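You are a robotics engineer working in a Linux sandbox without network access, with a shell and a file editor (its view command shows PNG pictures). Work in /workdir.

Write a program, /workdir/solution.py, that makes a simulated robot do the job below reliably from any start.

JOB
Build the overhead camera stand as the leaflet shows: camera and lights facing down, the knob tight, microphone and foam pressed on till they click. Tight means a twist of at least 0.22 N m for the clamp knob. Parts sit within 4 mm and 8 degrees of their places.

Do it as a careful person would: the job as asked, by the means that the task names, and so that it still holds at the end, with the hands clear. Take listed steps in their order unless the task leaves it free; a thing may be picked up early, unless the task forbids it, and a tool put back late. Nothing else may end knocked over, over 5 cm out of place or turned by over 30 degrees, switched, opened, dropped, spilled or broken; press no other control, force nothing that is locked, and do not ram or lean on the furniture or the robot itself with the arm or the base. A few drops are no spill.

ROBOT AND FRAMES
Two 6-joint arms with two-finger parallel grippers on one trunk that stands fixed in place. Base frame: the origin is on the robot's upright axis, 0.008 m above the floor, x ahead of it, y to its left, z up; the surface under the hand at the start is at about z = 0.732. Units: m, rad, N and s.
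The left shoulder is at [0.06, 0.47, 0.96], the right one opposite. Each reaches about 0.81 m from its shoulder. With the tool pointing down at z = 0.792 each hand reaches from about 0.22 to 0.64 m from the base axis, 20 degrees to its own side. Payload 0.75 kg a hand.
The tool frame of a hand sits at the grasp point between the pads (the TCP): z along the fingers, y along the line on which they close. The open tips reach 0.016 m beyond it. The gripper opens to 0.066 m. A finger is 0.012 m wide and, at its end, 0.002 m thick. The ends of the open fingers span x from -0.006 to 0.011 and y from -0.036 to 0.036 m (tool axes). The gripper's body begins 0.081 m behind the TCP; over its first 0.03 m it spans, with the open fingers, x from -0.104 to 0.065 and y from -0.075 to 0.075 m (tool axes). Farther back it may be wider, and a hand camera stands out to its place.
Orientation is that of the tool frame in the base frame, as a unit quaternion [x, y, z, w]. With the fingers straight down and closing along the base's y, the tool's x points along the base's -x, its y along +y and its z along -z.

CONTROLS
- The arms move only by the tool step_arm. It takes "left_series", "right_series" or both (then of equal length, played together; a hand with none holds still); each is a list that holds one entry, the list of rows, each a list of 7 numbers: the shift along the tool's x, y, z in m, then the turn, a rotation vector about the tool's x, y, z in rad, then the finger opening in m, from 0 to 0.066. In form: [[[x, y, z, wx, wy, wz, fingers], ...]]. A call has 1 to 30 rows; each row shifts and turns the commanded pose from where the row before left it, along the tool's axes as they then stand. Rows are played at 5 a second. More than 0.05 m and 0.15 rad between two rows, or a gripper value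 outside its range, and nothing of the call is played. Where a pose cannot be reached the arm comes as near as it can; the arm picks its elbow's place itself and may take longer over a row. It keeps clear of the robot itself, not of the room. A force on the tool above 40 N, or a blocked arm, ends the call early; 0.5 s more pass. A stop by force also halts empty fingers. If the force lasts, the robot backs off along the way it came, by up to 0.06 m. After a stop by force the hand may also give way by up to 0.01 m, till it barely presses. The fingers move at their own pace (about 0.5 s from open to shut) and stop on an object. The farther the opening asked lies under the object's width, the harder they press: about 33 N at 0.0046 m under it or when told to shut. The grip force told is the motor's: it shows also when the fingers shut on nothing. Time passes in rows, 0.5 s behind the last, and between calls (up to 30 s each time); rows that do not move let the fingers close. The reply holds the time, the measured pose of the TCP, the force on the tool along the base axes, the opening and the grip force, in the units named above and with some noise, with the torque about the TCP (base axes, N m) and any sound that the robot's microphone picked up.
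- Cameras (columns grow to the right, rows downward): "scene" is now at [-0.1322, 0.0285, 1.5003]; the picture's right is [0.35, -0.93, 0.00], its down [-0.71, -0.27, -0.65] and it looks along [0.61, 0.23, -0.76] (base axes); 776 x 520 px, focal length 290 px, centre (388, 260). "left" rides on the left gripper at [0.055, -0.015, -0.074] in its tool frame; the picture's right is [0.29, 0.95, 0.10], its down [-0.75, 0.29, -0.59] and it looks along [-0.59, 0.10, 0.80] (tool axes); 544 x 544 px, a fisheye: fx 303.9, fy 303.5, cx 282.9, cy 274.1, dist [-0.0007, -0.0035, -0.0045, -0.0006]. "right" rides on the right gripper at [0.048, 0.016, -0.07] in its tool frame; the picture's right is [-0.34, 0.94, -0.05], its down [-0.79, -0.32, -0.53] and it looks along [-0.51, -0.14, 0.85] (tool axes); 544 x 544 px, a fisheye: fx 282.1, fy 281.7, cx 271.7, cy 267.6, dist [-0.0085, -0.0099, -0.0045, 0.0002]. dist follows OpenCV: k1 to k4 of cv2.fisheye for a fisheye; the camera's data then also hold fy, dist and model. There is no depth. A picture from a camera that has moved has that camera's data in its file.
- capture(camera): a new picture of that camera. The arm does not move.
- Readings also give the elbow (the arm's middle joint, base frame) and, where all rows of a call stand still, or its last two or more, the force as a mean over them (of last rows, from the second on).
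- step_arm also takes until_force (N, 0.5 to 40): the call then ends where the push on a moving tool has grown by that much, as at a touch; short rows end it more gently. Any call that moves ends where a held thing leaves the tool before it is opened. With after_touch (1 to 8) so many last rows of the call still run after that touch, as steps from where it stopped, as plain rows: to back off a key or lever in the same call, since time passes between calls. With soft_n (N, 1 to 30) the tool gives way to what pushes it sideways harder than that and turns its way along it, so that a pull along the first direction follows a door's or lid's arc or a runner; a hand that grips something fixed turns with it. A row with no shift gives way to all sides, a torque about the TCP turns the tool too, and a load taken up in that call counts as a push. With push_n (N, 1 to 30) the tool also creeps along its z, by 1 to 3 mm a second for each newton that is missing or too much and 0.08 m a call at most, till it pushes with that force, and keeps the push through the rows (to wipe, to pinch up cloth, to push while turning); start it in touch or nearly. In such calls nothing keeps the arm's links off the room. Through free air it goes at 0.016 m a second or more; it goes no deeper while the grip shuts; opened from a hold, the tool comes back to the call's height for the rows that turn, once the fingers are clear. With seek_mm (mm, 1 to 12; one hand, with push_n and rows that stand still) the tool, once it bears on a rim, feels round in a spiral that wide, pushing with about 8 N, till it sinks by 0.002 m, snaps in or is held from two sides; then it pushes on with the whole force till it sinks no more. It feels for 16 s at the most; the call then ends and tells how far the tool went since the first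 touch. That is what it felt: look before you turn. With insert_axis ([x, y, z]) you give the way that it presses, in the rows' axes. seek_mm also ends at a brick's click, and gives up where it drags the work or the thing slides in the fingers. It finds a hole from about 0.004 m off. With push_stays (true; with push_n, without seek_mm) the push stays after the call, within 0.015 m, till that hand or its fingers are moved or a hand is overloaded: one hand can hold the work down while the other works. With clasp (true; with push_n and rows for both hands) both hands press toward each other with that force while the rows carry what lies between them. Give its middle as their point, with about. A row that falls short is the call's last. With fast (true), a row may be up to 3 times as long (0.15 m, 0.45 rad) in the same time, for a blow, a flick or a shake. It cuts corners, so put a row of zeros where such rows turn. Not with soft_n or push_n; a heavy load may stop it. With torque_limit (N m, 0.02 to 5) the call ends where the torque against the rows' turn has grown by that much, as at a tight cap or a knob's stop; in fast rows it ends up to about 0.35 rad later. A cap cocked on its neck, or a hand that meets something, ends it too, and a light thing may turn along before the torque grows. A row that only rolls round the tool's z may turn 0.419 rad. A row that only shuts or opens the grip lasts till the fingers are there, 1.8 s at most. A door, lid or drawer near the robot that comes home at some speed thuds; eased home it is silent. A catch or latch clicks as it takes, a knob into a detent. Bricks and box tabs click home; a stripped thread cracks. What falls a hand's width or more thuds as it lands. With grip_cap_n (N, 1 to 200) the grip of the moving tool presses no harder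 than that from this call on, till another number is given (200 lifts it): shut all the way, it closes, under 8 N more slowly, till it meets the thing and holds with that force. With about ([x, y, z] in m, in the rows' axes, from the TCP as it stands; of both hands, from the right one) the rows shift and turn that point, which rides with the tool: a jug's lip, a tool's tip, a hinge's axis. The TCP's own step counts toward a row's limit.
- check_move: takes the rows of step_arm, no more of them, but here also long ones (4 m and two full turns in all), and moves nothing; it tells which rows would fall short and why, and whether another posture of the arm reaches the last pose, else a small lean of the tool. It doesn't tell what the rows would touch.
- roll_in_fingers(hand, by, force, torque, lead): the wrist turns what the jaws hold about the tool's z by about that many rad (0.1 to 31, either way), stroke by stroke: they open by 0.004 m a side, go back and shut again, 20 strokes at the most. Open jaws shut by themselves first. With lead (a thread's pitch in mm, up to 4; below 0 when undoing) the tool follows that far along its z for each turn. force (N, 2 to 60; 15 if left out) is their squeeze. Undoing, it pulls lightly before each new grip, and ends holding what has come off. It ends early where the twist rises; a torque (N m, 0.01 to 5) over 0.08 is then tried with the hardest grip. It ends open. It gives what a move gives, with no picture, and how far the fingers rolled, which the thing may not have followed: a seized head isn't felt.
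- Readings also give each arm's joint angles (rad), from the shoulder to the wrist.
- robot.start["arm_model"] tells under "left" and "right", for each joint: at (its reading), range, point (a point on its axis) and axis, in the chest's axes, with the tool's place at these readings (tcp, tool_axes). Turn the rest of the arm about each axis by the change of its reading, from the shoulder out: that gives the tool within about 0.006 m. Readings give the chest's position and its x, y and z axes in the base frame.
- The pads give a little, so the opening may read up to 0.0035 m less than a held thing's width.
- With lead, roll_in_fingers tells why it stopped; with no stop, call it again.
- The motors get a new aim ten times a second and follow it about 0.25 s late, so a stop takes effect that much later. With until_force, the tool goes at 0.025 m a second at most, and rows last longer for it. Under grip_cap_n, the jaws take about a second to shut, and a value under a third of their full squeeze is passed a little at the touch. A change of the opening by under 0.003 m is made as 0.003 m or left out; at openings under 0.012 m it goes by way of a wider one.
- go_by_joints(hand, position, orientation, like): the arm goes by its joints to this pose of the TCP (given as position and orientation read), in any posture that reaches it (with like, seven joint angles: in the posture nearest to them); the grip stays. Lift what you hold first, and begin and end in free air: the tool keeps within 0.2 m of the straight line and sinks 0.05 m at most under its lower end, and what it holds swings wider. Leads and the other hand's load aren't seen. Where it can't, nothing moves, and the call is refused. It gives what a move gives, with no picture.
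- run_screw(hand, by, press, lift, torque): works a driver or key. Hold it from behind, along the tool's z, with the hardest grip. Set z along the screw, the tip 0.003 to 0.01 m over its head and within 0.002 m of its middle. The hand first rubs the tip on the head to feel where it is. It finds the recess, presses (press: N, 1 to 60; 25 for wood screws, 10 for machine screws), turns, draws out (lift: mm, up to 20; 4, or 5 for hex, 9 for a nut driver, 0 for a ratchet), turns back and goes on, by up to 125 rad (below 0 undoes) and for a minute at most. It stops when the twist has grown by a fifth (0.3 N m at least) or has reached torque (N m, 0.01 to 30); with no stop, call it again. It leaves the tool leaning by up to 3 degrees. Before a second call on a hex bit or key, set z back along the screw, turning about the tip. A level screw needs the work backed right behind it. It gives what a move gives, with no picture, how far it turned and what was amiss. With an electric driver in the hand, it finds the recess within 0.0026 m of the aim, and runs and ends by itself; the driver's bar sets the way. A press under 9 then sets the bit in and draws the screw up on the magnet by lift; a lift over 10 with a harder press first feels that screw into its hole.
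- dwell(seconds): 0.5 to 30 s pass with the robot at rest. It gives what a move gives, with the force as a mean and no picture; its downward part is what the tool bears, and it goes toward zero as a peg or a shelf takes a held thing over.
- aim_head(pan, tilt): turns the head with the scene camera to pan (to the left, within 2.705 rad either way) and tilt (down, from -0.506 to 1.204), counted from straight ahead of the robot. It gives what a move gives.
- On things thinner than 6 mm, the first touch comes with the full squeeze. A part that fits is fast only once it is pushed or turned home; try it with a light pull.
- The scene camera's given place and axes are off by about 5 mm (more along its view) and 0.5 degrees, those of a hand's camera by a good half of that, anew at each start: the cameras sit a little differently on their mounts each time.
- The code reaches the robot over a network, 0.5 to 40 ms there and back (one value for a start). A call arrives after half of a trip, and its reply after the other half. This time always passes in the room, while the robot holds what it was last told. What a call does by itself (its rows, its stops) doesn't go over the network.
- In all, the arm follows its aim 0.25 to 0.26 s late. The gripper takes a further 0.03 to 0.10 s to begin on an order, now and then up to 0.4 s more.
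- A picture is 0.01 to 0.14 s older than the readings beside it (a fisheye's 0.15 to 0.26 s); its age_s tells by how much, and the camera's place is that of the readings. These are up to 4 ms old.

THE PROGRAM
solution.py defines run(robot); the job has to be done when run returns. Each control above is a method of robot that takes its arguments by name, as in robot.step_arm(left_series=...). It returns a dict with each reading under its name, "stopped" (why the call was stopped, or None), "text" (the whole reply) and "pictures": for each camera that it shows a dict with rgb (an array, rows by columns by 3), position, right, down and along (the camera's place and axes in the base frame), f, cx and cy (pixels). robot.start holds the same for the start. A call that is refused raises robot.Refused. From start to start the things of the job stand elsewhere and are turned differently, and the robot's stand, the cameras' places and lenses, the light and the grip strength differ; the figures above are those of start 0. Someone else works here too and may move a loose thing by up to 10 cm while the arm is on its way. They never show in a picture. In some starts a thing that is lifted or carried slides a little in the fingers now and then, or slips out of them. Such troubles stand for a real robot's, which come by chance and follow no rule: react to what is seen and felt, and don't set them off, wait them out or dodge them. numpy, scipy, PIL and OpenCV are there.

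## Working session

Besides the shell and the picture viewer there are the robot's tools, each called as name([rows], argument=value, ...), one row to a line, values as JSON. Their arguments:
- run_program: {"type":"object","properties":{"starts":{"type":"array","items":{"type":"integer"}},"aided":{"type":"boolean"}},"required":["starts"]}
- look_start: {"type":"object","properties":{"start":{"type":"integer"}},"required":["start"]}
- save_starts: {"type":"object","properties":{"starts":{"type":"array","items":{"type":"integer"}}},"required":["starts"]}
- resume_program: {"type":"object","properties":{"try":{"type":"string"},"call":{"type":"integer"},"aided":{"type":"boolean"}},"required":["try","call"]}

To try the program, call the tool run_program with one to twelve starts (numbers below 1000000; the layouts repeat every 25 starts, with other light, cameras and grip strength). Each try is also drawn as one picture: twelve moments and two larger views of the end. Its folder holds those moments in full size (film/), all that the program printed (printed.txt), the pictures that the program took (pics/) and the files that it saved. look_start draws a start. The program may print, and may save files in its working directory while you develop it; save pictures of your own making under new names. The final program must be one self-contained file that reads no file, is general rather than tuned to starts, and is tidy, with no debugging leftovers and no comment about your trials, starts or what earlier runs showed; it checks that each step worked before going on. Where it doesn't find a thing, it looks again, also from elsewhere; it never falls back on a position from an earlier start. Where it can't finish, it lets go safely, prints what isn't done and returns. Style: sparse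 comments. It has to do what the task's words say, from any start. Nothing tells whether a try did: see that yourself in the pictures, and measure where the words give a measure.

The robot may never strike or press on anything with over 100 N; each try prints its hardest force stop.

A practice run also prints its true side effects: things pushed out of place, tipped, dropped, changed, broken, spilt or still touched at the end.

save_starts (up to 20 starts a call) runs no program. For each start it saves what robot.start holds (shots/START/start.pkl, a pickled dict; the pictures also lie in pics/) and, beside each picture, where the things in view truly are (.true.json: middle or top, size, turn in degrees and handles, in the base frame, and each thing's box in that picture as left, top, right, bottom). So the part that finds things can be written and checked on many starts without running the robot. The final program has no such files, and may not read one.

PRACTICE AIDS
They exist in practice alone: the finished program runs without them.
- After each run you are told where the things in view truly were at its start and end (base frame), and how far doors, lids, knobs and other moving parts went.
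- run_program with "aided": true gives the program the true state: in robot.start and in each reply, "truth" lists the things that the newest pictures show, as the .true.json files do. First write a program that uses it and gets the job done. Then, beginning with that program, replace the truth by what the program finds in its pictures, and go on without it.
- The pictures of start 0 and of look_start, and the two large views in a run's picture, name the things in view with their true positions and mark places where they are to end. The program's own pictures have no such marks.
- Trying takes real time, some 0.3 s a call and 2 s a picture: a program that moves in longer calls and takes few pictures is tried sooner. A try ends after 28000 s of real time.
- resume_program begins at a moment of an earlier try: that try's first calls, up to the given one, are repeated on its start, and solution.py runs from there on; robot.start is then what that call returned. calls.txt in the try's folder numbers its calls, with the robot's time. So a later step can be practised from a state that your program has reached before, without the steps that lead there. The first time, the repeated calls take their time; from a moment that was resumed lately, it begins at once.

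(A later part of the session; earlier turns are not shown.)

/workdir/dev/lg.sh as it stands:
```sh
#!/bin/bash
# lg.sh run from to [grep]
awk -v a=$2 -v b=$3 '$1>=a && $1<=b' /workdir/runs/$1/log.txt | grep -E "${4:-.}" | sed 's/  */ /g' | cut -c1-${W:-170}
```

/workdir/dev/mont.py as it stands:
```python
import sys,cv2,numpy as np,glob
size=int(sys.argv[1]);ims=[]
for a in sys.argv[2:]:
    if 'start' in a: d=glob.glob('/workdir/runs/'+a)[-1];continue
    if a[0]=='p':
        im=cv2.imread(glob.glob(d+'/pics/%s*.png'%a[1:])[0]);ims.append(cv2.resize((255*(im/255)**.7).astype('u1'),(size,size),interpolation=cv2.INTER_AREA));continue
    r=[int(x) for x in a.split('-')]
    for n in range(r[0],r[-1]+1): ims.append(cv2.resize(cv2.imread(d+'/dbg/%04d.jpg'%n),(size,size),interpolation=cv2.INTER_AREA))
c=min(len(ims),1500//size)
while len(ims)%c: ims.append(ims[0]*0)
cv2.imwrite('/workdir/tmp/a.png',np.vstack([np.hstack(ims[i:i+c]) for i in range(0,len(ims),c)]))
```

```bash
cd /workdir && python3 dev/sum.py '03[45]*' | cut -c1-420; W=200 dev/lg.sh 035_start97 490 510 | grep -v "board\|track BAD.* n[0-9] " | grep "knob\|TROU\|closed\|plan"
```

```text
106: post@65 @101x1 yoke@170 @208x2 spac@280x2 boom@349 @391 @428x2 wash@503x1 knob@561x2 tigh@637x34[tw48] batt@1143 @1181x1 weig@1239x1 came@1290x1 firs@1367x1 seco@1429x1 micr@1519x1[1575 snap]F19 foam@1581x1[1631 snap] END@1661 t 2513 cpu 272
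103: post@63 @103x1 yoke@174 @218x2 spac@306x2 boom@385x2 wash@455x2 knob@530x2 tigh@613x21[tw44] batt@956x1 @1042x1 weig@1092x1 came@1157x1 firs@1221 @1260x1 seco@1328x1 micr@1459x1[1514 the microphone gives way wit]F19 @1531[1550 snap]F20 foam@1566x1[1614 snap] END@1670 t 2464 cpu 225
107: post@69 @103x1 yoke@171x2 spac@244x2 boom@323[350 SLIP] @354x4 wash@468x1 knob@533x1 tigh@599x12[tw44] batt@848x1 @930x2 weig@995x1 came@1052 @1089x2 firs@1158x1 seco@1233x1 micr@1339x1[1401 snap]F21 foam@1411x1[1465 snap] END@1505 t 2219 cpu 219
109: post@67 @102x1 yoke@171x2 spac@242x2 boom@322 @362x2 wash@446x1 knob@522x1 tigh@570x23[tw40] batt@943x1 weig@1000x1 came@1066x1 firs@1136 @1174x1 seco@1238x1 micr@1358x1[1419 snap]F19 foam@1425x1[1477 snap] END@1521 t 2202 cpu 233
113: post@139x1 yoke@194 @236x2 spac@303x2 boom@373x2 wash@443x1 knob@502x1 tigh@564x17[tw49] batt@881x1 weig@934x1 came@990x1 firs@1044x1 seco@1112x1 micr@1209x1[1257 snap] foam@1263x1[1317 snap] END@1371 t 2016 cpu 211
119: post@59x1 yoke@124 @162x2 spac@284x2 boom@370 @406x2 wash@475x1 knob@533x1 tigh@595x23[tw52] batt@961x2 weig@1037x1 came@1102x2 firs@1178 @1223x4 seco@1336x1 micr@1439x1[1495 snap] foam@1501x1[1554 snap] END@1618 t 2428 cpu 262
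120: post@65[89 badclose] @93 @128x1 yoke@195 @234x2 spac@335[345 nograsp] @347[355 nograsp] @357[365 nograsp] @367[375 nograsp] @377[385 nograsp] @387[395 nograsp] @397[405 nograsp] @407[415 nograsp] @417[425 nograsp] @427[435 nograsp] @437[445 nograsp] @447[455 nograsp] @457[465 nograsp] @467[475 nograsp] END@479 t 726 cpu 151
121: post@75[100 thud] @110[138 the fingers don't get round ] @141[202 nostand] @207[229 nostand] @234[295 nostand] @300[322 nostand] @327[349 nostand] @354[376 nostand] @381[403 nostand] @408[430 nostand] @435[457 nostand] @462[484 nostand] @489[511 nostand] @516[538 nostand] END@562 t 798 cpu 110
124: post@59x1 yoke@126 @167x2 spac@235x2 boom@303x2 wash@372x1 knob@426x1 tigh@488x6[tw49] batt@660 @697 @733x2 weig@803x1 came@863x1 firs@924x1 seco@983 @1021x1 micr@1101x1[1151 snap] foam@1157x1[1214 snap] END@1245 t 1886 cpu 219
89: post@67x1 yoke@129x2 spac@208x2 boom@283x2 wash@355[394 shifted] @399x7[530 shifted] @535[561 nograsp] @563x1[612 shifted] @617x1 knob@649x2 tigh@723x16[tw42] batt@1035 @1071x1 weig@1131x1 came@1193x1 firs@1249x1 seco@1308 @1348x1 micr@1437x1[1487 the microphone gives way wit]F22 @1504[1523 snap]F20 foam@1537x1[1583 snap] END@1627 t 2356 cpu 242
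93: post@61x1 yoke@123x2 spac@193x2 boom@264 @305x2 wash@372x1 knob@426x1 tigh@486x8[tw48] batt@698 @736x3 weig@823x2 came@894x1 firs@958x1 seco@1019x2[1069 thud, thud, thud] firs@1239 @1588 END@1871 t 3116 cpu 448
97: post@65x1 yoke@125x2 spac@198x2 boom@271 @308x2 wash@375x2 knob@455x1[505 shifted] @510x1 tigh@540x8[tw53] batt@754 @791x1 weig@853x1 came@915x1 firs@979x1 seco@1035x1 micr@1132x1[1184 snap] foam@1190x1[1242 snap] END@1287 t 2008 cpu 191
492 see 318 l knob track ok 0.85 n138 s0 [0.0 -0.0 0.0 -0.7 -1.8 -2.7]
493 see 331 r knob track ok 0.72 n95 s0 [0.0 0.1 0.1 -2.1 1.0 -1.0]
504 see 332 l knob track BAD 0.27 n138 s6 [-0.5 -0.3 0.7 6.6 28.1 -17.2]
504 see 333 l knob rival ok 0.65 n118 s0 [0.0 0.1 1.2 115.6 62.6 -119.5]
505 TROUBLE the knob or its place has shifted
509 see 340 l knob track ok 0.68 n118 s0 [-0.1 0.1 -0.2 6.3 6.3 4.3]
510 ===== knob t 754 cpu 102
510 plan knob ((left [0.456 0.160 0.974] lean 7 w 32 0.1))
```

```bash
cd /workdir && W=230 dev/lg.sh 035_start89 378 535 washer | grep see | head -40; python3 dev/mont.py 300 035_start89 234 236 241 242 251 257 258 267 378 308
```

```text
381 see 234 l washer track ok 0.61 n59 s0 [-0.5 0.1 0.7 -7.0 -3.8 0.0]
381 see 235 l washer rival BAD 0.67 n52 s0 [-0.5 0.1 0.8 -32.1 6.1 28.9]
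386 see 236 l washer track ok 0.57 n57 s0 [0.0 0.3 0.5 -0.1 -1.5 0.0]
386 see 237 l washer rival BAD 0.59 n59 s0 [0.1 0.4 0.9 13.8 -21.1 -1.6]
393 see 241 l washer track ok 0.53 n57 s0 [0.0 -0.0 -0.0 -5.2 0.6 0.0]
393 see 242 l washer rival ok 0.64 n54 s0 [-0.0 -0.1 -0.4 -473.1 38.6 110.9]
394 see 251 r washer track BAD 0.18 n27 s0 [-0.0 -0.0 0.2 36.7 -20.3 0.0]
398 see 252 l washer track ok 0.66 n54 s0 [-0.0 0.0 0.0 2.9 -4.0 -0.0]
405 see 253 l washer track ok 0.68 n53 s0 [0.0 0.0 -0.8 -4.6 -5.7 0.0]
412 see 257 l washer track ok 0.61 n53 s0 [-0.0 -0.0 0.1 -2.1 -6.1 0.0]
412 see 258 l washer rival BAD 0.71 n52 s0 [0.3 -0.3 2.0 436.4 271.0 -45.3]
413 see 267 r washer track BAD 0.22 n20 s0 [-0.0 -0.1 0.5 -0.4 -8.5 0.0]
420 see 268 l washer track ok 0.84 n33 s0 [0.1 -0.0 0.3 -0.2 3.2 -0.0]
425 see 273 l washer track ok 0.69 n41 s0 [0.1 -0.0 0.1 2.5 5.5 -0.0]
429 see 278 l washer track ok 0.64 n54 s0 [-0.0 0.1 -0.2 -8.5 -3.3 -0.0]
429 see 279 l washer rival BAD 0.72 n52 s0 [0.2 -0.3 1.5 433.3 258.7 -46.8]
430 see 288 r washer track BAD 0.31 n17 s1 [0.0 -0.2 1.0 3.5 -9.0 -0.0]
435 see 289 l washer track ok 0.72 n41 s0 [-0.0 -0.0 0.1 -1.7 0.6 -0.0]
439 see 294 l washer track ok 0.79 n39 s0 [0.0 -0.0 0.1 -5.5 4.4 -0.0]
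445 see 298 l washer track ok 0.63 n54 s0 [-0.0 -0.0 -0.2 -0.1 -3.5 0.0]
445 see 299 l washer rival BAD 0.71 n60 s0 [0.0 0.0 -0.5 359.8 242.2 -29.9]
446 see 308 r washer track BAD 0.22 n22 s1 [0.0 -0.3 1.0 6.0 -3.1 0.0]
461 see 309 l washer track ok 0.60 n54 s0 [-0.0 -0.0 0.0 2.1 -7.0 0.0]
461 see 310 l washer rival BAD 0.68 n52 s0 [0.2 -0.2 1.1 419.4 282.1 -44.0]
462 see 319 r washer track BAD 0.24 n22 s0 [-0.1 -0.2 0.4 3.9 0.9 -0.0]
471 see 320 l washer track ok 0.67 n44 s0 [0.0 0.0 0.1 -0.8 7.6 -0.0]
477 see 324 l washer track ok 0.69 n43 s0 [0.0 -0.0 0.0 5.0 5.7 0.0]
481 see 328 l washer track ok 0.62 n54 s0 [-0.0 -0.0 -0.1 5.1 -5.5 0.0]
481 see 329 l washer rival BAD 0.71 n61 s0 [0.0 -0.1 -0.1 367.2 227.6 -50.1]
482 see 338 r washer track BAD 0.26 n22 s0 [-0.1 -0.1 -0.0 4.1 5.8 -0.1]
488 see 339 l washer track ok 0.71 n42 s0 [-0.0 0.1 -0.0 2.6 3.5 0.0]
493 see 343 l washer track ok 0.69 n43 s0 [0.0 -0.0 -0.0 4.0 5.5 0.0]
499 see 348 l washer track ok 0.64 n54 s0 [-0.0 0.1 -0.2 -2.6 -8.9 -0.0]
500 see 357 r washer track BAD 0.17 n22 s0 [-0.1 -0.1 0.0 1.1 -0.8 -0.0]
507 see 358 l washer track ok 0.75 n42 s0 [0.0 -0.0 0.2 -2.4 3.7 -0.0]
513 see 362 l washer track ok 0.71 n43 s0 [-0.0 -0.0 0.1 9.5 9.7 0.0]
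517 see 366 l washer track ok 0.63 n54 s0 [-0.1 0.0 -0.2 -0.4 -8.9 -0.0]
517 see 367 l washer rival BAD 0.73 n52 s0 [0.2 -0.3 1.8 427.6 228.2 -82.3]
518 see 376 r washer track BAD 0.32 n21 s0 [-0.0 -0.1 0.3 5.9 7.4 -0.0]
529 see 377 l washer track ok 0.61 n54 s0 [0.0 -0.0 0.0 4.0 -10.0 -0.0]
```

View /workdir/tmp/a.png

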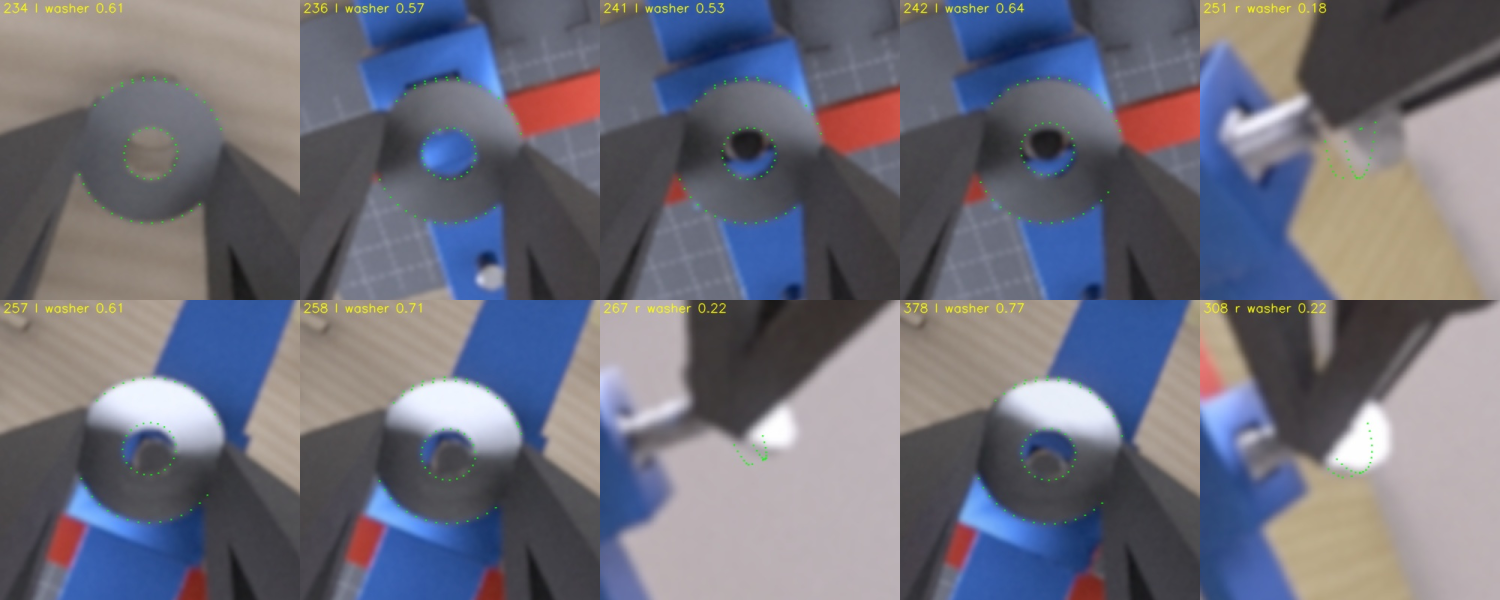

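```bash
cd /workdir && for f in runs/0{21,31,32,34,35}*/log.txt; do grep -B1 -E "rival +ok" $f | tr -s ' ' | grep -A1 "track ok" | grep -v '^--' | paste - - | sed -E "s/see [0-9]+ //g; s|^|${f:5:12} |" ; done | cut -c1-200
```

```text
021_start51/ 80 l post track ok 0.58 n92 s5 [1.3 -2.2 -0.2 -8.9 -12.5 -52.8]	80 l post rival ok 0.88 n92 s0 [3.6 -0.8 -0.2 -3.0 29.5 -277.8]
021_start51/ 841 r battery track ok 0.57 n61 s2 [0.2 -1.0 0.2 -6.0 -4.6 -3.7]	841 r battery rival ok 0.67 n56 s0 [0.3 -2.7 -0.6 31.0 -1.8 -27.3]
021_start51/ 926 r battery track ok 0.60 n64 s2 [0.2 0.8 -0.1 8.9 -0.2 1.9]	926 r battery rival ok 0.72 n64 s0 [1.0 2.3 0.5 -20.0 -2.4 32.1]
021_start51/ 1430 l first light track ok 0.56 n106 s3 [-0.1 0.1 0.5 -9.0 -2.7 0.1]	1430 l first light rival ok 0.66 n126 s0 [0.3 -0.1 -0.5 -58.7 -131.7 36.2]
021_start51/ 1431 r first light track ok 0.42 n111 s2 [0.4 0.0 0.2 18.6 3.3 0.0]	1431 r first light rival ok 0.66 n104 s0 [-0.2 -2.2 -1.6 44.0 88.4 -4.2]
021_start53/ 856 r battery track ok 0.58 n58 s0 [0.5 -0.3 0.1 -0.8 2.3 5.1]	856 r battery rival ok 0.77 n58 s0 [3.3 -3.6 -0.1 -26.1 -37.9 149.6]
021_start53/ 876 r battery track ok 0.61 n58 s2 [0.6 -0.6 0.2 1.3 5.4 25.0]	876 r battery rival ok 0.72 n58 s0 [1.2 -1.7 1.0 -2.3 40.7 69.7]
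021_start53/ 902 r battery track ok 0.57 n58 s3 [0.4 -0.6 -0.1 -9.2 -3.0 23.6]	902 r battery rival ok 0.69 n58 s0 [1.5 -0.7 0.5 -6.2 19.5 -13.1]
021_start53/ 917 r battery track ok 0.64 n38 s0 [-0.1 0.1 0.1 -3.3 0.8 2.8]	917 r battery rival ok 0.77 n38 s0 [-1.3 0.1 1.2 -2.8 47.0 28.7]
021_start53/ 1664 l camera track ok 0.43 n52 s3 [-0.3 -0.3 0.6 -12.2 -6.1 -8.4]	1664 l camera rival ok 0.57 n76 s0 [0.4 -1.7 -1.5 -30.3 -20.7 41.3]
021_start53/ 1702 l first light track ok 0.53 n106 s5 [0.3 0.5 -0.5 -14.9 8.3 2.3]	1702 l first light rival ok 0.64 n106 s0 [0.4 0.6 -1.0 -36.4 19.7 318.6]
021_start53/ 1887 r battery track ok 0.62 n51 s0 [0.5 -0.1 0.0 -5.4 -1.9 -1.2]	1887 r battery rival ok 0.76 n44 s0 [-1.1 -1.8 -0.9 -24.8 -70.3 118.0]
021_start53/ 1914 r battery track ok 0.61 n45 s0 [-0.2 -0.1 0.1 0.9 1.5 8.3]	1914 r battery rival ok 0.77 n51 s0 [1.3 0.3 -5.3 7.7 -203.6 -60.1]
021_start55/ 1776 l first light track ok 0.57 n106 s5 [0.2 0.3 1.4 7.4 -9.5 3.0]	1776 l first light rival ok 0.71 n105 s0 [1.5 3.0 0.6 0.5 3.2 -56.1]
021_start55/ 1822 l second light track ok 0.57 n87 s0 [-0.2 -0.1 -0.1 -3.2 9.7 -0.0]	1822 l second light rival ok 0.68 n93 s0 [0.8 0.4 1.4 40.5 -83.4 3.1]
021_start55/ 1840 r second light track ok 0.54 n61 s1 [-0.1 0.0 -0.2 7.3 -3.2 -2.7]	1840 r second light rival ok 0.65 n64 s0 [1.6 -4.7 2.7 26.6 19.8 169.2]
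021_start55/ 1953 l first light track ok 0.48 n86 s1 [0.0 -0.1 0.1 -4.8 5.8 0.9]	1953 l first light rival ok 0.74 n90 s0 [1.9 1.7 -1.4 -1.8 42.7 -9.6]
021_start55/ 2024 r microphone track ok 0.62 n77 s5 [0.9 -0.1 0.6 5.6 -25.1 0.0]	2024 r microphone rival ok 0.73 n74 s0 [0.6 -0.1 0.4 -6.3 -110.8 44.1]
021_start55/ 2169 l first light track ok 0.52 n86 s3 [0.3 0.1 -0.2 -6.3 9.6 2.2]	2169 l first light rival ok 0.74 n88 s0 [1.7 1.6 -1.6 -1.0 40.7 41.8]
021_start56/ 1230 r second light track ok 0.62 n106 s4 [-0.4 0.3 0.4 26.1 6.8 -0.9]	1230 r second light rival ok 0.72 n106 s0 [-1.2 1.2 0.9 -34.7 3.3 41.1]
021_start56/ 1342 r first light track ok 0.51 n106 s1 [0.2 -0.0 -0.1 2.1 1.2 0.2]	1342 r first light rival ok 0.68 n125 s0 [-0.6 0.5 -1.1 -50.6 -88.2 45.1]
021_start56/ 1343 l second light track ok 0.52 n106 s4 [0.2 0.0 0.3 -0.6 18.1 0.3]	1343 l second light rival ok 0.66 n106 s0 [-0.7 -0.1 0.8 10.3 70.2 -23.4]
021_start56/ 1739 l foam track ok 0.45 n112 s1 [-0.4 -0.1 0.2 -2.3 -5.4 -0.2]	1739 l foam rival ok 0.57 n115 s0 [-1.5 -1.1 1.8 139.0 -199.5 305.2]
021_start56/ 2806 r first light track ok 0.52 n118 s1 [-0.3 0.2 -0.2 3.9 -0.8 0.0]	2806 r first light rival ok 0.63 n120 s0 [-0.3 -0.0 0.3 6.0 59.5 -9.6]
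021_start56/ 3857 r second light track ok 0.53 n106 s3 [-0.0 0.3 0.7 0.8 -13.5 -2.8]	3857 r second light rival ok 0.66 n105 s0 [-2.0 4.3 -0.7 34.3 -81.3 -366.3]
021_start56/ 3878 r camera track ok 0.52 n248 s21 [-3.1 -0.7 2.0 -0.8 3.2 -18.5]	3878 r camera rival ok 0.63 n248 s0 [-5.8 0.2 0.3 -7.2 18.2 -6.5]
021_start56/ 3942 l battery track ok 0.55 n183 s2 [-0.3 0.2 -0.5 -3.7 -33.6 -11.4]	3942 l battery rival ok 0.69 n183 s0 [-1.9 4.1 -2.4 -61.6 -26.7 -1.4]
021_start56/ 3998 l foam track ok 0.43 n109 s2 [-0.3 -0.2 -0.4 -6.3 -25.2 -0.0]	3998 l foam rival ok 0.59 n109 s0 [-1.2 -1.4 1.0 109.6 -161.1 314.4]
021_start56/ 4003 r foam track ok 0.43 n113 s11 [1.1 0.7 -1.8 -68.9 92.1 0.2]	4003 r foam rival ok 0.59 n114 s0 [1.0 1.0 -1.3 -73.4 163.7 -258.2]
021_start56/ 4008 l foam track ok 0.51 n111 s6 [0.2 -0.3 0.3 -20.4 -44.5 -0.1]	4008 l foam rival ok 0.61 n112 s0 [-0.4 -1.0 1.8 9.8 -99.5 116.6]
021_start56/ 4020 l first light track ok 0.56 n106 s7 [-0.1 0.2 -0.4 -17.2 11.5 0.8]	4020 l first light rival ok 0.72 n129 s0 [-1.3 -1.4 0.7 -37.5 22.7 -264.8]
021_start56/ 4025 l second light track ok 0.45 n112 s1 [0.2 -0.0 0.2 -1.8 5.6 0.5]	4025 l second light rival ok 0.61 n129 s0 [0.1 -0.2 0.5 -68.0 55.7 -358.7]
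021_start56/ 4057 r battery track ok 0.62 n50 s2 [1.3 -0.3 -0.0 -13.3 -5.9 10.2]	4057 r battery rival ok 0.72 n52 s0 [2.5 -2.2 0.6 -24.2 16.2 99.8]
021_start56/ 4067 r battery track ok 0.61 n52 s1 [0.4 -0.2 -0.2 -5.9 -14.2 7.7]	4067 r battery rival ok 0.77 n53 s0 [0.8 -2.0 -1.7 -19.6 -83.0 89.2]
021_start56/ 4241 r battery track ok 0.63 n115 s1 [0.0 0.0 0.1 9.1 -8.6 -4.0]	4241 r battery rival ok 0.76 n113 s0 [-1.0 -0.1 -1.6 6.0 -0.0 4.4]
021_start56/ 5030 r battery track ok 0.47 n58 s0 [-0.1 0.0 -0.3 9.1 8.1 -4.3]	5030 r battery rival ok 0.65 n58 s0 [5.5 -3.2 0.9 3.9 3.1 159.3]
021_start56/ 5374 r battery track ok 0.60 n114 s0 [-0.0 0.1 -0.1 10.1 5.3 -0.5]	5374 r battery rival ok 0.72 n110 s0 [-1.1 -0.4 -2.0 -10.4 29.7 -9.9]
021_start58/ 288 r spacer track ok 0.47 n79 s3 [0.3 0.2 -0.4 12.4 5.6 8.0]	288 r spacer rival ok 0.60 n131 s0 [0.5 0.3 -0.3 -6.9 12.4 52.5]
021_start58/ 725 r battery track ok 0.60 n53 s2 [1.6 -1.1 0.5 -4.9 -8.4 2.2]	725 r battery rival ok 0.80 n53 s0 [-4.2 2.5 -0.9 16.1 114.9 146.3]
021_start58/ 728 r battery track ok 0.60 n58 s2 [1.3 -0.8 -0.1 8.7 -6.6 15.9]	728 r battery rival ok 0.79 n55 s0 [3.9 -1.7 2.5 14.7 95.2 8.9]
021_start58/ 1729 r second light track ok 0.52 n49 s2 [0.2 -0.4 0.2 5.3 -4.0 1.7]	1729 r second light rival ok 0.63 n71 s0 [-7.8 -2.7 -3.1 20.2 -131.1 219.9]
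021_start58/ 1735 l second light track ok 0.56 n106 s14 [8.6 1.2 0.6 -9.8 88.0 -0.1]	1735 l second light rival ok 0.66 n106 s0 [9.3 1.5 0.7 -27.4 141.3 -30.4]
021_start58/ 1844 r first light track ok 0.52 n110 s3 [-0.1 0.4 0.3 -12.9 0.2 0.5]	1844 r first light rival ok 0.68 n106 s0 [1.9 -1.1 1.8 -54.1 -96.6 -206.1]
021_start58/ 1854 l second light track ok 0.55 n111 s1 [-0.0 0.2 0.1 -6.0 5.0 -0.6]	1854 l second light rival ok 0.65 n125 s0 [-0.9 -0.0 0.5 0.8 58.3 102.8]
021_start58/ 1860 r second light track ok 0.52 n98 s5 [-0.5 -0.6 0.1 -1.6 -14.3 0.8]	1860 r second light rival ok 0.64 n99 s0 [-0.8 0.7 -1.0 22.7 -62.3 -317.3]
021_start58/ 2008 l second light track ok 0.49 n111 s1 [-0.2 0.1 0.3 -6.8 -0.3 -0.4]	2008 l second light rival ok 0.65 n127 s0 [-1.2 -0.6 1.0 -8.0 75.5 145.8]
021_start58/ 2013 r second light track ok 0.54 n99 s4 [-0.1 -0.5 -0.1 -4.1 -20.2 0.2]	2013 r second light rival ok 0.67 n118 s0 [-1.3 1.7 -2.0 24.8 -47.3 -420.9]
021_start58/ 2018 l second light track ok 0.61 n106 s11 [2.3 -1.6 2.1 -46.5 31.2 0.5]	2018 l second light rival ok 0.72 n106 s0 [1.9 -1.8 2.0 -59.4 74.0 247.4]
021_start59/ 965 l first light track ok 0.48 n106 s18 [-3.4 0.9 -0.7 17.2 -2.1 -2.1]	965 l first light rival ok 0.66 n130 s0 [-3.6 -0.1 -0.9 -75.2 15.5 60.0]
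021_start59/ 1154 r first light track ok 0.52 n106 s3 [-0.2 -0.4 0.1 -2.7 -10.1 -1.9]	1154 r first light rival ok 0.71 n106 s0 [1.3 -1.0 0.9 -32.9 -77.6 333.4]
021_start59/ 1161 l second light track ok 0.51 n106 s6 [-0.1 -0.1 -0.7 -2.5 6.0 0.0]	1161 l second light rival ok 0.64 n123 s0 [-0.4 -0.6 0.2 -65.0 36.6 -436.6]
021_start59/ 1285 r first light track ok 0.61 n106 s3 [-0.1 -0.5 0.0 -2.7 -7.9 -1.8]	1285 r first light rival ok 0.71 n106 s0 [1.0 -1.6 1.3 -32.2 -40.0 -0.9]
021_start59/ 1295 l second light track ok 0.52 n106 s1 [-0.1 -0.0 0.3 -9.1 1.4 -0.0]	1295 l second light rival ok 0.63 n129 s0 [-0.7 -1.9 1.4 -34.3 41.0 385.5]
021_start60/ 699 l battery track ok 0.55 n83 s22 [-0.5 1.2 2.4 -14.7 6.2 -12.4]	699 l battery rival ok 0.88 n82 s0 [1.0 7.1 1.2 -79.9 7.2 45.2]
021_start60/ 800 r second light track ok 0.48 n106 s2 [0.2 -0.1 -0.4 16.1 -2.0 0.8]	800 r second light rival ok 0.63 n106 s0 [-0.3 -1.0 -0.8 98.0 22.5 -1.6]
021_start63/ 266 l spacer track ok 0.61 n77 s0 [-0.0 0.1 -0.1 -8.6 2.0 2.8]	266 l spacer rival ok 0.72 n77 s0 [-0.8 -0.6 0.3 -118.0 159.4 2.1]
021_start63/ 997 l second light track ok 0.61 n86 s2 [2.2 0.8 0.4 -6.0 18.1 -0.0]	997 l second light rival ok 0.72 n87 s0 [3.8 1.4 1.0 -14.0 44.3 127.6]
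021_start63/ 1080 r second light track ok 0.55 n106 s6 [-1.1 1.0 0.6 9.9 -5.4 -5.3]	1080 r second light rival ok 0.72 n106 s0 [-1.9 2.5 0.8 -40.5 -13.8 423.9]
021_start63/ 1217 r first light track ok 0.47 n108 s4 [0.1 0.4 0.4 -9.5 -5.1 1.4]	1217 r first light rival ok 0.70 n123 s0 [-0.3 1.1 -1.9 -28.3 -61.3 -21.4]
021_start63/ 1282 r microphone track ok 0.54 n102 s1 [-1.4 0.2 -0.4 2.5 -8.3 -0.3]	1282 r microphone rival ok 0.67 n93 s0 [-0.9 0.1 -0.2 17.6 -162.5 -430.0]
021_start63/ 1355 r weight track ok 0.53 n103 s0 [-0.8 0.2 -0.4 -1.1 -2.2 3.3]	1355 r weight rival ok 0.72 n90 s0 [-1.0 0.1 -0.4 7.0 23.3 257.6]
021_start69/ 886 r battery track ok 0.42 n145 s1 [-0.0 -0.2 -0.0 -8.1 -4.7 -12.8]	886 r battery rival ok 0.61 n103 s0 [8.1 2.6 -9.8 -9.7 931.9 46.9]
021_start69/ 894 r battery track ok 0.55 n102 s2 [-0.5 -0.0 -0.5 -1.3 -11.0 9.2]	894 r battery rival ok 0.68 n147 s0 [-13.6 -2.1 -1.2 11.5 -920.7 -12.4]
021_start70/ 1045 l first light track ok 0.54 n52 s0 [0.0 0.4 0.2 4.7 3.7 2.3]	1045 l first light rival ok 0.67 n68 s0 [-1.8 -2.8 0.6 -151.0 72.3 -169.2]
021_start70/ 1511 l first light track ok 0.44 n106 s3 [0.5 0.6 -0.4 -4.5 5.6 5.2]	1511 l first light rival ok 0.62 n106 s0 [1.4 2.9 -1.2 -4.6 44.4 8.3]
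021_start72/ 402 l knob track ok 0.51 n132 s6 [0.3 0.5 0.6 6.8 12.3 -32.2]	402 l knob rival ok 0.73 n128 s0 [0.4 0.4 0.7 2.6 -1.2 -114.2]
021_start72/ 2011 r second light track ok 0.48 n106 s9 [0.3 0.6 1.3 -16.4 21.0 -1.5]	2011 r second light rival ok 0.67 n130 s0 [0.2 -2.3 3.0 -76.2 -7.0 -247.0]
021_start72/ 2130 l first light track ok 0.45 n106 s4 [-0.3 -0.0 -0.5 1.2 -13.1 -0.4]	2130 l first light rival ok 0.67 n129 s0 [-0.4 -0.2 -0.0 37.4 -27.5 218.9]
021_start72/ 2135 r first light track ok 0.48 n106 s4 [0.1 0.6 0.1 -5.0 19.4 1.8]	2135 r first light rival ok 0.65 n106 s0 [0.5 0.3 -0.5 -81.3 -7.4 -389.8]
021_start72/ 2142 l second light track ok 0.59 n106 s2 [0.1 -0.1 -0.3 7.7 -2.2 1.8]	2142 l second light rival ok 0.71 n129 s0 [-0.7 0.4 1.0 46.4 33.5 342.8]
021_start72/ 2180 r microphone track ok 0.54 n62 s0 [0.0 0.0 -0.0 0.5 -0.3 0.0]	2180 r microphone rival ok 0.65 n62 s0 [-0.6 -0.9 0.1 76.9 -9.2 -166.7]
021_start72/ 2258 l foam track ok 0.44 n114 s2 [0.5 0.2 -1.0 1.9 6.6 0.0]	2258 l foam rival ok 0.56 n105 s0 [0.8 -1.2 -2.4 -98.0 10.6 82.3]
021_start72/ 2277 l first light track ok 0.52 n106 s6 [-0.0 -0.5 -0.4 20.6 2.2 -1.4]	2277 l first light rival ok 0.65 n123 s0 [-0.0 -0.4 -0.4 27.3 -8.6 434.4]
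021_start72/ 2287 r second light track ok 0.49 n106 s5 [-0.0 0.5 -0.1 -11.4 3.0 -1.7]	2287 r second light rival ok 0.67 n105 s0 [1.0 2.0 -1.5 -44.0 -5.3 233.3]
021_start72/ 2320 l foam track ok 0.51 n95 s2 [0.0 0.2 0.5 2.1 2.9 1.4]	2320 l foam rival ok 0.61 n80 s0 [1.0 -1.3 -0.7 116.5 91.2 203.9]
031_start77/ 1341 r battery track ok 0.58 n102 s1 [0.1 0.0 0.2 1.0 6.0 10.2]	1341 r battery rival ok 0.75 n137 s0 [6.7 -6.0 16.0 103.7 -132.9 -59.3]
031_start77/ 1348 l weight track ok 0.58 n24 s1 [0.3 -0.2 0.0 0.1 1.0 -1.3]	1348 l weight rival ok 0.65 n36 s0 [0.2 4.7 -2.4 13.6 95.1 456.1]
031_start77/ 1513 r battery track ok 0.61 n101 s0 [0.0 -0.1 0.5 1.5 4.6 -3.1]	1513 r battery rival ok 0.71 n118 s0 [0.2 -1.3 4.6 59.8 125.3 -6.7]
031_start78/ 1141 l camera track ok 0.47 n238 s2 [-0.0 -0.3 0.4 -3.9 -24.7 1.3]	1141 l camera rival ok 0.58 n226 s0 [1.2 1.0 -0.7 -35.5 -53.3 -27.0]
031_start78/ 1307 r second light track ok 0.57 n49 s0 [-0.2 -0.1 -0.1 0.2 3.9 -1.9]	1307 r second light rival ok 0.66 n110 s0 [-0.9 1.8 -0.5 35.5 15.3 -179.6]
031_start78/ 1469 r foam track ok 0.55 n36 s3 [-0.1 -0.0 -1.0 9.9 5.5 0.0]	1469 r foam rival ok 0.65 n36 s0 [0.0 -0.4 -2.1 -7.7 2.6 0.0]
031_start78/ 1478 r foam track ok 0.42 n36 s0 [-0.6 -0.3 -0.5 1.3 -4.0 -0.0]	1478 r foam rival ok 0.72 n36 s0 [3.7 2.8 24.7 20.1 -15.5 -3.2]
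031_start79/ 1350 r microphone track ok 0.63 n74 s0 [0.2 0.0 -0.1 -4.4 2.8 0.0]	1350 r microphone rival ok 0.77 n74 s0 [-1.3 0.3 0.3 15.8 74.9 613.0]
031_start82/ 1150 l battery track ok 0.55 n67 s0 [-0.1 -0.0 -0.1 0.5 2.6 5.6]	1150 l battery rival ok 0.61 n102 s0 [5.1 -4.6 10.9 125.8 -175.4 -15.1]
031_start86/ 1306 l microphone track ok 0.61 n111 s1 [0.2 -0.2 0.9 -4.1 6.9 -0.2]	1306 l microphone rival ok 0.68 n111 s0 [-1.2 -1.6 1.6 5.9 -6.3 117.3]
031_start89/ 260 l spacer track ok 0.57 n52 s0 [0.0 0.2 0.1 -7.5 -7.3 -2.5]	260 l spacer rival ok 0.67 n85 s0 [-0.1 0.1 -0.5 -12.2 -20.0 8.5]
031_start89/ 776 r battery track ok 0.60 n46 s0 [-0.4 -0.6 0.5 1.2 4.0 1.7]	776 r battery rival ok 0.80 n53 s0 [-1.3 -0.7 -6.6 -0.8 336.5 -16.6]
031_start89/ 780 r battery track ok 0.57 n46 s0 [0.3 -0.3 0.7 -0.5 -28.8 -0.5]	780 r battery rival ok 0.90 n46 s0 [-0.2 -0.8 3.1 3.8 -142.1 -22.6]
031_start89/ 1316 l microphone track ok 0.58 n117 s5 [2.3 1.5 1.9 8.3 -10.6 0.0]	1316 l microphone rival ok 0.67 n116 s0 [-4.8 2.0 7.6 2.9 -79.2 165.7]
031_start90/ 263 r spacer track ok 0.62 n83 s2 [0.0 0.3 0.3 -7.5 -0.6 7.0]	263 r spacer rival ok 0.73 n89 s0 [1.0 0.2 1.2 -77.2 12.4 50.1]
031_start90/ 1131 r first light track ok 0.50 n54 s1 [-0.1 -0.1 0.3 0.8 1.4 -1.2]	1131 r first light rival ok 0.75 n73 s0 [0.2 -0.2 0.4 -2.7 -14.8 71.4]
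031_start90/ 1333 r foam track ok 0.52 n36 s1 [0.4 0.1 0.9 2.9 18.4 -0.0]	1333 r foam rival ok 0.72 n40 s0 [0.8 0.0 -1.5 -10.8 -42.6 -15.9]
031_start92/ 1287 r second light track ok 0.49 n49 s1 [0.2 0.0 0.1 -0.9 -0.7 -1.0]	1287 r second light rival ok 0.61 n72 s0 [0.2 0.2 -0.1 -134.6 -24.6 -303.0]
031_start92/ 1303 r battery track ok 0.51 n95 s2 [-0.3 0.0 0.1 2.2 2.8 27.2]	1303 r battery rival ok 0.65 n110 s0 [1.8 -5.1 11.7 76.8 102.1 68.6]
031_start92/ 1484 r battery track ok 0.50 n89 s1 [-0.1 0.0 0.2 3.5 2.7 16.9]	1484 r battery rival ok 0.64 n106 s0 [1.3 -3.5 9.2 101.1 94.0 3.1]
031_start98/ 876 r battery track ok 0.60 n50 s0 [-0.6 0.4 0.2 0.1 0.3 -3.9]	876 r battery rival ok 0.93 n48 s0 [-0.5 0.3 -7.6 1.5 350.6 -10.1]
031_start98/ 1380 r microphone track ok 0.61 n77 s0 [-0.0 0.0 0.0 -3.9 0.5 -0.0]	1380 r microphone rival ok 0.74 n78 s0 [0.4 0.2 -0.0 -4.1 -9.3 174.8]
031_start99/ 405 r washer track ok 0.59 n52 s2 [-0.2 0.2 -1.1 25.3 -1.0 0.2]	405 r washer rival ok 0.68 n71 s0 [-0.2 0.1 -1.1 37.4 -6.0 337.5]
032_start100 425 l knob track ok 0.42 n83 s3 [0.0 0.7 0.7 0.3 -4.1 -35.6]	425 l knob rival ok 0.73 n83 s0 [-0.0 0.9 -0.6 -14.8 -12.0 -146.3]
032_start101 96 l post track ok 0.61 n95 s10 [1.5 -2.4 -2.2 -14.2 -2.2 -83.3]	96 l post rival ok 0.87 n91 s0 [2.7 -1.0 -2.3 -7.3 -11.4 -274.9]
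032_start101 908 r battery track ok 0.55 n57 s1 [0.1 -0.6 -0.6 -2.7 -1.9 4.3]	908 r battery rival ok 0.87 n56 s0 [0.6 -0.3 -2.9 167.4 -0.8 51.3]
032_start101 932 r battery track ok 0.53 n56 s0 [0.0 -0.1 0.0 0.9 -2.2 0.8]	932 r battery rival ok 0.92 n58 s0 [-0.1 0.1 0.6 -49.1 0.9 -15.3]
032_start101 944 r battery track ok 0.62 n43 s1 [-0.1 -0.1 0.3 4.6 0.7 4.6]	944 r battery rival ok 0.82 n41 s0 [-0.7 -1.9 -2.1 155.8 -1.9 -32.4]
032_start105 149 r post track ok 0.63 n120 s2 [-0.0 0.4 -1.5 11.8 -10.9 -1.0]	149 r post rival ok 0.76 n120 s0 [-0.9 0.0 -2.0 5.5 6.5 -0.9]
032_start105 322 r spacer track ok 0.52 n81 s1 [-0.2 -0.6 0.0 -1.1 1.6 16.6]	322 r spacer rival ok 0.58 n119 s0 [-0.9 -0.7 -0.2 -64.2 30.5 28.5]
032_start105 969 l knob track ok 0.60 n158 s11 [0.2 0.0 0.2 1.3 -6.4 332.2]	969 l knob rival ok 0.77 n139 s0 [-0.1 -0.4 0.4 -0.1 -1.8 353.3]
032_start105 1149 r battery track ok 0.63 n51 s0 [-0.3 0.1 0.1 -6.2 3.0 0.8]	1149 r battery rival ok 0.75 n55 s0 [1.6 1.9 -0.9 17.2 -12.0 -135.3]
032_start105 1223 r weight track ok 0.63 n111 s0 [0.2 -0.0 0.2 8.7 6.4 -0.5]	1223 r weight rival ok 0.71 n118 s0 [3.3 -0.3 1.8 6.1 19.8 -189.0]
032_start105 1403 r second light track ok 0.48 n50 s1 [-0.0 0.1 0.2 0.9 0.7 -3.3]	1403 r second light rival ok 0.61 n115 s0 [-1.2 3.6 -0.3 26.2 8.1 46.6]
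032_start106 133 l post track ok 0.53 n119 s0 [-0.2 0.1 -0.3 1.8 5.0 -3.0]	133 l post rival ok 0.77 n114 s0 [0.1 -0.0 9.8 0.2 1.6 -3.6]
032_start106 1697 r battery track ok 0.54 n115 s1 [0.0 0.2 0.4 1.6 2.4 -4.6]	1697 r battery rival ok 0.80 n108 s0 [3.4 -2.9 9.8 93.2 -56.4 -22.3]
032_start106 2052 r battery track ok 0.60 n116 s1 [0.3 0.1 0.4 2.5 2.5 -1.2]	2052 r battery rival ok 0.76 n144 s0 [2.6 -3.5 10.2 85.9 41.6 5.9]
032_start108 803 r battery track ok 0.64 n50 s0 [0.0 -0.9 0.4 -4.2 1.2 10.9]	803 r battery rival ok 0.88 n60 s0 [-2.7 0.6 0.4 5.5 38.7 45.7]
032_start108 807 r battery track ok 0.61 n50 s1 [-0.8 0.4 -0.7 4.4 5.5 9.3]	807 r battery rival ok 0.84 n60 s0 [1.2 -0.8 -1.2 -1.6 -46.4 34.1]
032_start109 1104 l camera track ok 0.63 n96 s3 [0.1 -0.0 1.7 -7.2 -5.1 -0.5]	1104 l camera rival ok 0.77 n95 s0 [0.7 0.8 1.4 -15.1 4.2 41.6]
032_start110 353 r spacer track ok 0.61 n78 s3 [0.2 0.4 -1.8 9.4 17.0 2.2]	353 r spacer rival ok 0.69 n124 s0 [0.5 0.9 -1.4 51.0 11.9 -27.4]
032_start110 794 l battery track ok 0.62 n81 s1 [-0.3 0.0 0.0 -1.4 7.6 3.5]	794 l battery rival ok 0.73 n80 s0 [-0.5 0.1 -0.3 -24.6 24.8 39.8]
032_start110 1132 l microphone track ok 0.53 n102 s2 [0.6 -0.0 0.2 1.1 26.5 0.0]	1132 l microphone rival ok 0.60 n106 s0 [0.9 0.4 0.0 32.8 54.4 -131.0]
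032_start113 335 l spacer track ok 0.51 n78 s0 [-0.1 0.1 -0.0 4.5 -0.7 7.2]	335 l spacer rival ok 0.60 n80 s0 [-1.6 0.7 3.8 92.5 276.4 2.9]
032_start113 1178 r first light track ok 0.46 n49 s0 [-0.1 0.1 0.1 5.0 0.7 -0.2]	1178 r first light rival ok 0.66 n59 s0 [0.3 0.4 -0.8 55.4 -68.1 -44.8]
032_start113 1278 r weight track ok 0.59 n101 s0 [0.0 0.0 -0.1 -2.3 1.6 0.3]	1278 r weight rival ok 0.70 n97 s0 [0.4 -0.5 0.2 -0.4 15.2 -224.6]
032_start113 1327 r microphone track ok 0.64 n76 s0 [0.3 -0.0 -0.0 -2.1 -3.1 -0.0]	1327 r microphone rival ok 0.72 n75 s0 [0.8 -0.0 0.0 -7.0 -14.3 80.0]
032_start113 1411 r foam track ok 0.46 n44 s0 [-0.3 -0.0 -0.1 11.4 0.3 0.0]	1411 r foam rival ok 0.55 n40 s0 [-1.8 1.1 8.2 -4.2 -3.9 3.9]
032_start119 980 r battery track ok 0.62 n52 s0 [-0.8 -0.4 0.2 2.9 4.0 -7.4]	980 r battery rival ok 0.83 n55 s0 [-2.5 1.7 -0.3 31.3 52.2 93.5]
032_start119 991 r battery track ok 0.61 n50 s0 [0.5 -0.0 0.2 -1.1 -4.3 1.6]	991 r battery rival ok 0.82 n55 s0 [2.9 -0.9 2.5 -6.5 87.3 15.8]
032_start119 1027 r battery track ok 0.56 n52 s3 [-0.9 0.1 0.2 17.1 9.9 19.0]	1027 r battery rival ok 0.70 n62 s0 [-0.9 0.6 -8.8 -5.9 -394.2 -0.6]
032_start120 764 l spacer track ok 0.63 n51 s0 [0.2 -0.0 -0.0 3.8 -1.1 -7.0]	764 l spacer rival ok 0.74 n51 s0 [1.5 -1.4 0.2 19.0 0.0 -115.2]
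032_start120 1787 l first light track ok 0.49 n49 s3 [0.7 0.8 0.7 5.9 -5.1 4.4]	1787 l first light rival ok 0.62 n72 s0 [0.3 -1.5 0.3 -186.3 51.7 161.8]
032_start121 955 r camera track ok 0.50 n174 s6 [-1.0 -0.4 -2.6 -11.2 -1.7 -0.3]	955 r camera rival ok 0.91 n171 s0 [-0.6 0.1 -9.9 13.6 23.7 -2.8]
032_start121 1043 r first light track ok 0.57 n49 s1 [-0.3 0.0 -0.6 4.6 3.0 -0.1]	1043 r first light rival ok 0.67 n74 s0 [6.8 -3.3 1.4 2.5 -33.7 -0.6]
034_start106 1167 r battery track ok 0.60 n109 s36 [0.0 -0.0 0.6 7.2 -8.0 -202.5]	1167 r battery rival ok 0.78 n105 s0 [0.2 0.3 0.3 35.0 -9.0 -224.0]
034_start106 1367 l camera track ok 0.63 n64 s3 [0.1 0.4 1.4 -5.2 -4.0 -4.0]	1367 l camera rival ok 0.80 n63 s0 [0.6 0.3 1.5 -3.4 -18.3 -63.0]
034_start106 1495 r second light track ok 0.46 n49 s1 [-0.3 0.6 -0.0 -0.2 3.9 -5.0]	1495 r second light rival ok 0.55 n76 s0 [-1.1 4.4 3.1 -5.4 21.8 1.1]
034_start106 1502 l second light track ok 0.55 n131 s16 [1.2 -5.4 -1.4 -26.4 -29.1 -1.7]	1502 l second light rival ok 0.70 n117 s0 [1.3 -4.0 -2.5 5.5 -26.1 -12.3]
035_start103 1391 r second light track ok 0.47 n50 s1 [-0.6 0.6 0.0 0.3 2.8 -6.1]	1391 r second light rival ok 0.60 n111 s0 [-1.9 3.3 -0.5 23.8 18.3 -235.2]
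035_start103 1407 r battery track ok 0.62 n110 s1 [-0.2 0.1 0.1 2.7 2.0 11.2]	1407 r battery rival ok 0.73 n113 s0 [0.4 -1.2 3.1 45.4 43.7 14.4]
035_start103 1632 r battery track ok 0.63 n100 s1 [-0.1 -0.3 0.5 3.4 2.8 11.1]	1632 r battery rival ok 0.75 n119 s0 [0.8 -2.6 5.7 47.1 60.8 19.3]
035_start107 1226 r first light track ok 0.55 n49 s2 [-0.5 -0.3 0.2 -0.5 5.3 -3.0]	1226 r first light rival ok 0.57 n88 s0 [-2.4 -1.7 0.8 -11.5 30.9 35.1]
035_start109 1136 l camera track ok 0.59 n92 s2 [0.0 0.0 1.5 -5.7 -5.2 1.3]	1136 l camera rival ok 0.74 n93 s0 [0.6 0.8 1.2 -15.2 3.5 41.6]
035_start109 1298 r second light track ok 0.44 n50 s1 [-0.1 0.8 0.2 2.4 -2.4 -4.5]	1298 r second light rival ok 0.64 n74 s0 [-1.2 3.3 -0.6 -194.1 -60.5 90.5]
035_start109 1314 r battery track ok 0.54 n78 s0 [0.0 -0.0 0.1 0.7 0.8 7.0]	1314 r battery rival ok 0.62 n104 s0 [0.3 -1.4 3.3 49.9 53.9 3.0]
035_start113 875 r knob track ok 0.63 n138 s18 [0.3 -0.2 0.5 1.5 -4.5 416.1]	875 r knob rival ok 0.75 n138 s0 [0.3 -0.3 0.5 -2.2 -5.2 438.7]
035_start113 1104 r first light track ok 0.45 n49 s0 [-0.1 0.0 -0.0 4.0 2.5 -0.3]	1104 r first light rival ok 0.57 n59 s0 [-0.8 0.2 -1.6 -50.1 -92.6 357.6]
035_start113 1177 r battery track ok 0.59 n92 s1 [-0.1 0.0 0.4 3.4 -2.7 16.3]	1177 r battery rival ok 0.72 n114 s0 [0.8 -2.0 5.9 67.3 23.9 9.4]
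035_start113 1185 r weight track ok 0.55 n89 s1 [-0.3 -0.3 -0.2 -0.3 -1.0 4.2]	1185 r weight rival ok 0.71 n74 s0 [-1.3 0.3 -0.8 14.7 29.0 264.1]
035_start113 1322 r foam track ok 0.49 n45 s1 [-0.5 -0.2 -0.3 17.3 -2.2 0.0]	1322 r foam rival ok 0.64 n71 s0 [-0.8 0.6 4.7 11.2 -2.2 -136.5]
035_start113 1337 r battery track ok 0.62 n91 s1 [-0.2 0.0 0.2 3.4 -1.1 8.8]	1337 r battery rival ok 0.72 n113 s0 [1.4 -3.8 9.4 63.4 51.7 16.7]
035_start113 1345 r weight track ok 0.57 n82 s0 [-0.4 0.0 -0.1 -0.1 -0.7 3.7]	1345 r weight rival ok 0.70 n73 s0 [-1.7 1.1 -0.8 -4.7 50.8 -609.6]
035_start119 347 r spacer track ok 0.59 n96 s1 [0.4 0.1 -0.0 -4.2 -0.6 -7.5]	347 r spacer rival ok 0.71 n98 s0 [2.3 -0.1 0.3 -3.7 -9.3 12.5]
035_start119 1401 r second light track ok 0.51 n50 s1 [-0.5 0.5 -0.1 0.2 2.0 -5.0]	1401 r second light rival ok 0.69 n65 s0 [1.4 -4.7 0.9 -25.6 5.4 147.8]
035_start119 1417 r battery track ok 0.60 n74 s0 [0.2 -0.0 0.1 0.5 1.6 -2.3]	1417 r battery rival ok 0.73 n101 s0 [1.9 -4.0 11.0 77.1 74.1 4.0]
035_start119 1572 r battery track ok 0.54 n68 s0 [0.3 -0.3 0.5 0.8 2.6 4.7]	1572 r battery rival ok 0.63 n97 s0 [2.2 -4.4 10.6 87.2 54.6 26.2]
035_start119 1598 r first light track ok 0.58 n57 s1 [-0.1 -0.3 0.0 4.5 -3.2 -0.8]	1598 r first light rival ok 0.65 n77 s0 [0.0 -0.7 0.4 -80.9 -30.9 269.8]
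035_start121 103 l post track ok 0.44 n106 s6 [-0.3 -2.4 -0.7 28.8 2.8 -8.3]	103 l post rival ok 0.63 n99 s0 [6.9 -0.4 1.2 3.2 87.7 11.7]
035_start89/ 393 l washer track ok 0.53 n57 s0 [0.0 -0.0 -0.0 -5.2 0.6 0.0]	393 l washer rival ok 0.64 n54 s0 [-0.0 -0.1 -0.4 -473.1 38.6 110.9]
035_start89/ 529 l washer track ok 0.61 n54 s0 [0.0 -0.0 0.0 4.0 -10.0 -0.0]	529 l washer rival ok 0.77 n52 s0 [0.3 -0.3 2.0 421.4 244.0 -81.7]
035_start89/ 1498 l microphone track ok 0.52 n118 s11 [-3.7 2.8 4.8 -6.6 7.9 -0.4]	1498 l microphone rival ok 0.63 n118 s0 [-8.3 -0.6 6.9 -18.5 8.6 -534.7]
035_start93/ 264 r spacer track ok 0.57 n100 s1 [-0.1 0.2 -0.4 6.3 8.0 -5.2]	264 r spacer rival ok 0.66 n133 s0 [1.7 -0.5 -0.0 46.1 -0.5 -51.9]
035_start97/ 236 l spacer track ok 0.57 n79 s1 [0.1 -0.2 0.5 8.2 4.8 -0.7]	236 l spacer rival ok 0.70 n86 s0 [-0.5 0.4 -1.1 -40.2 64.2 16.1]
```

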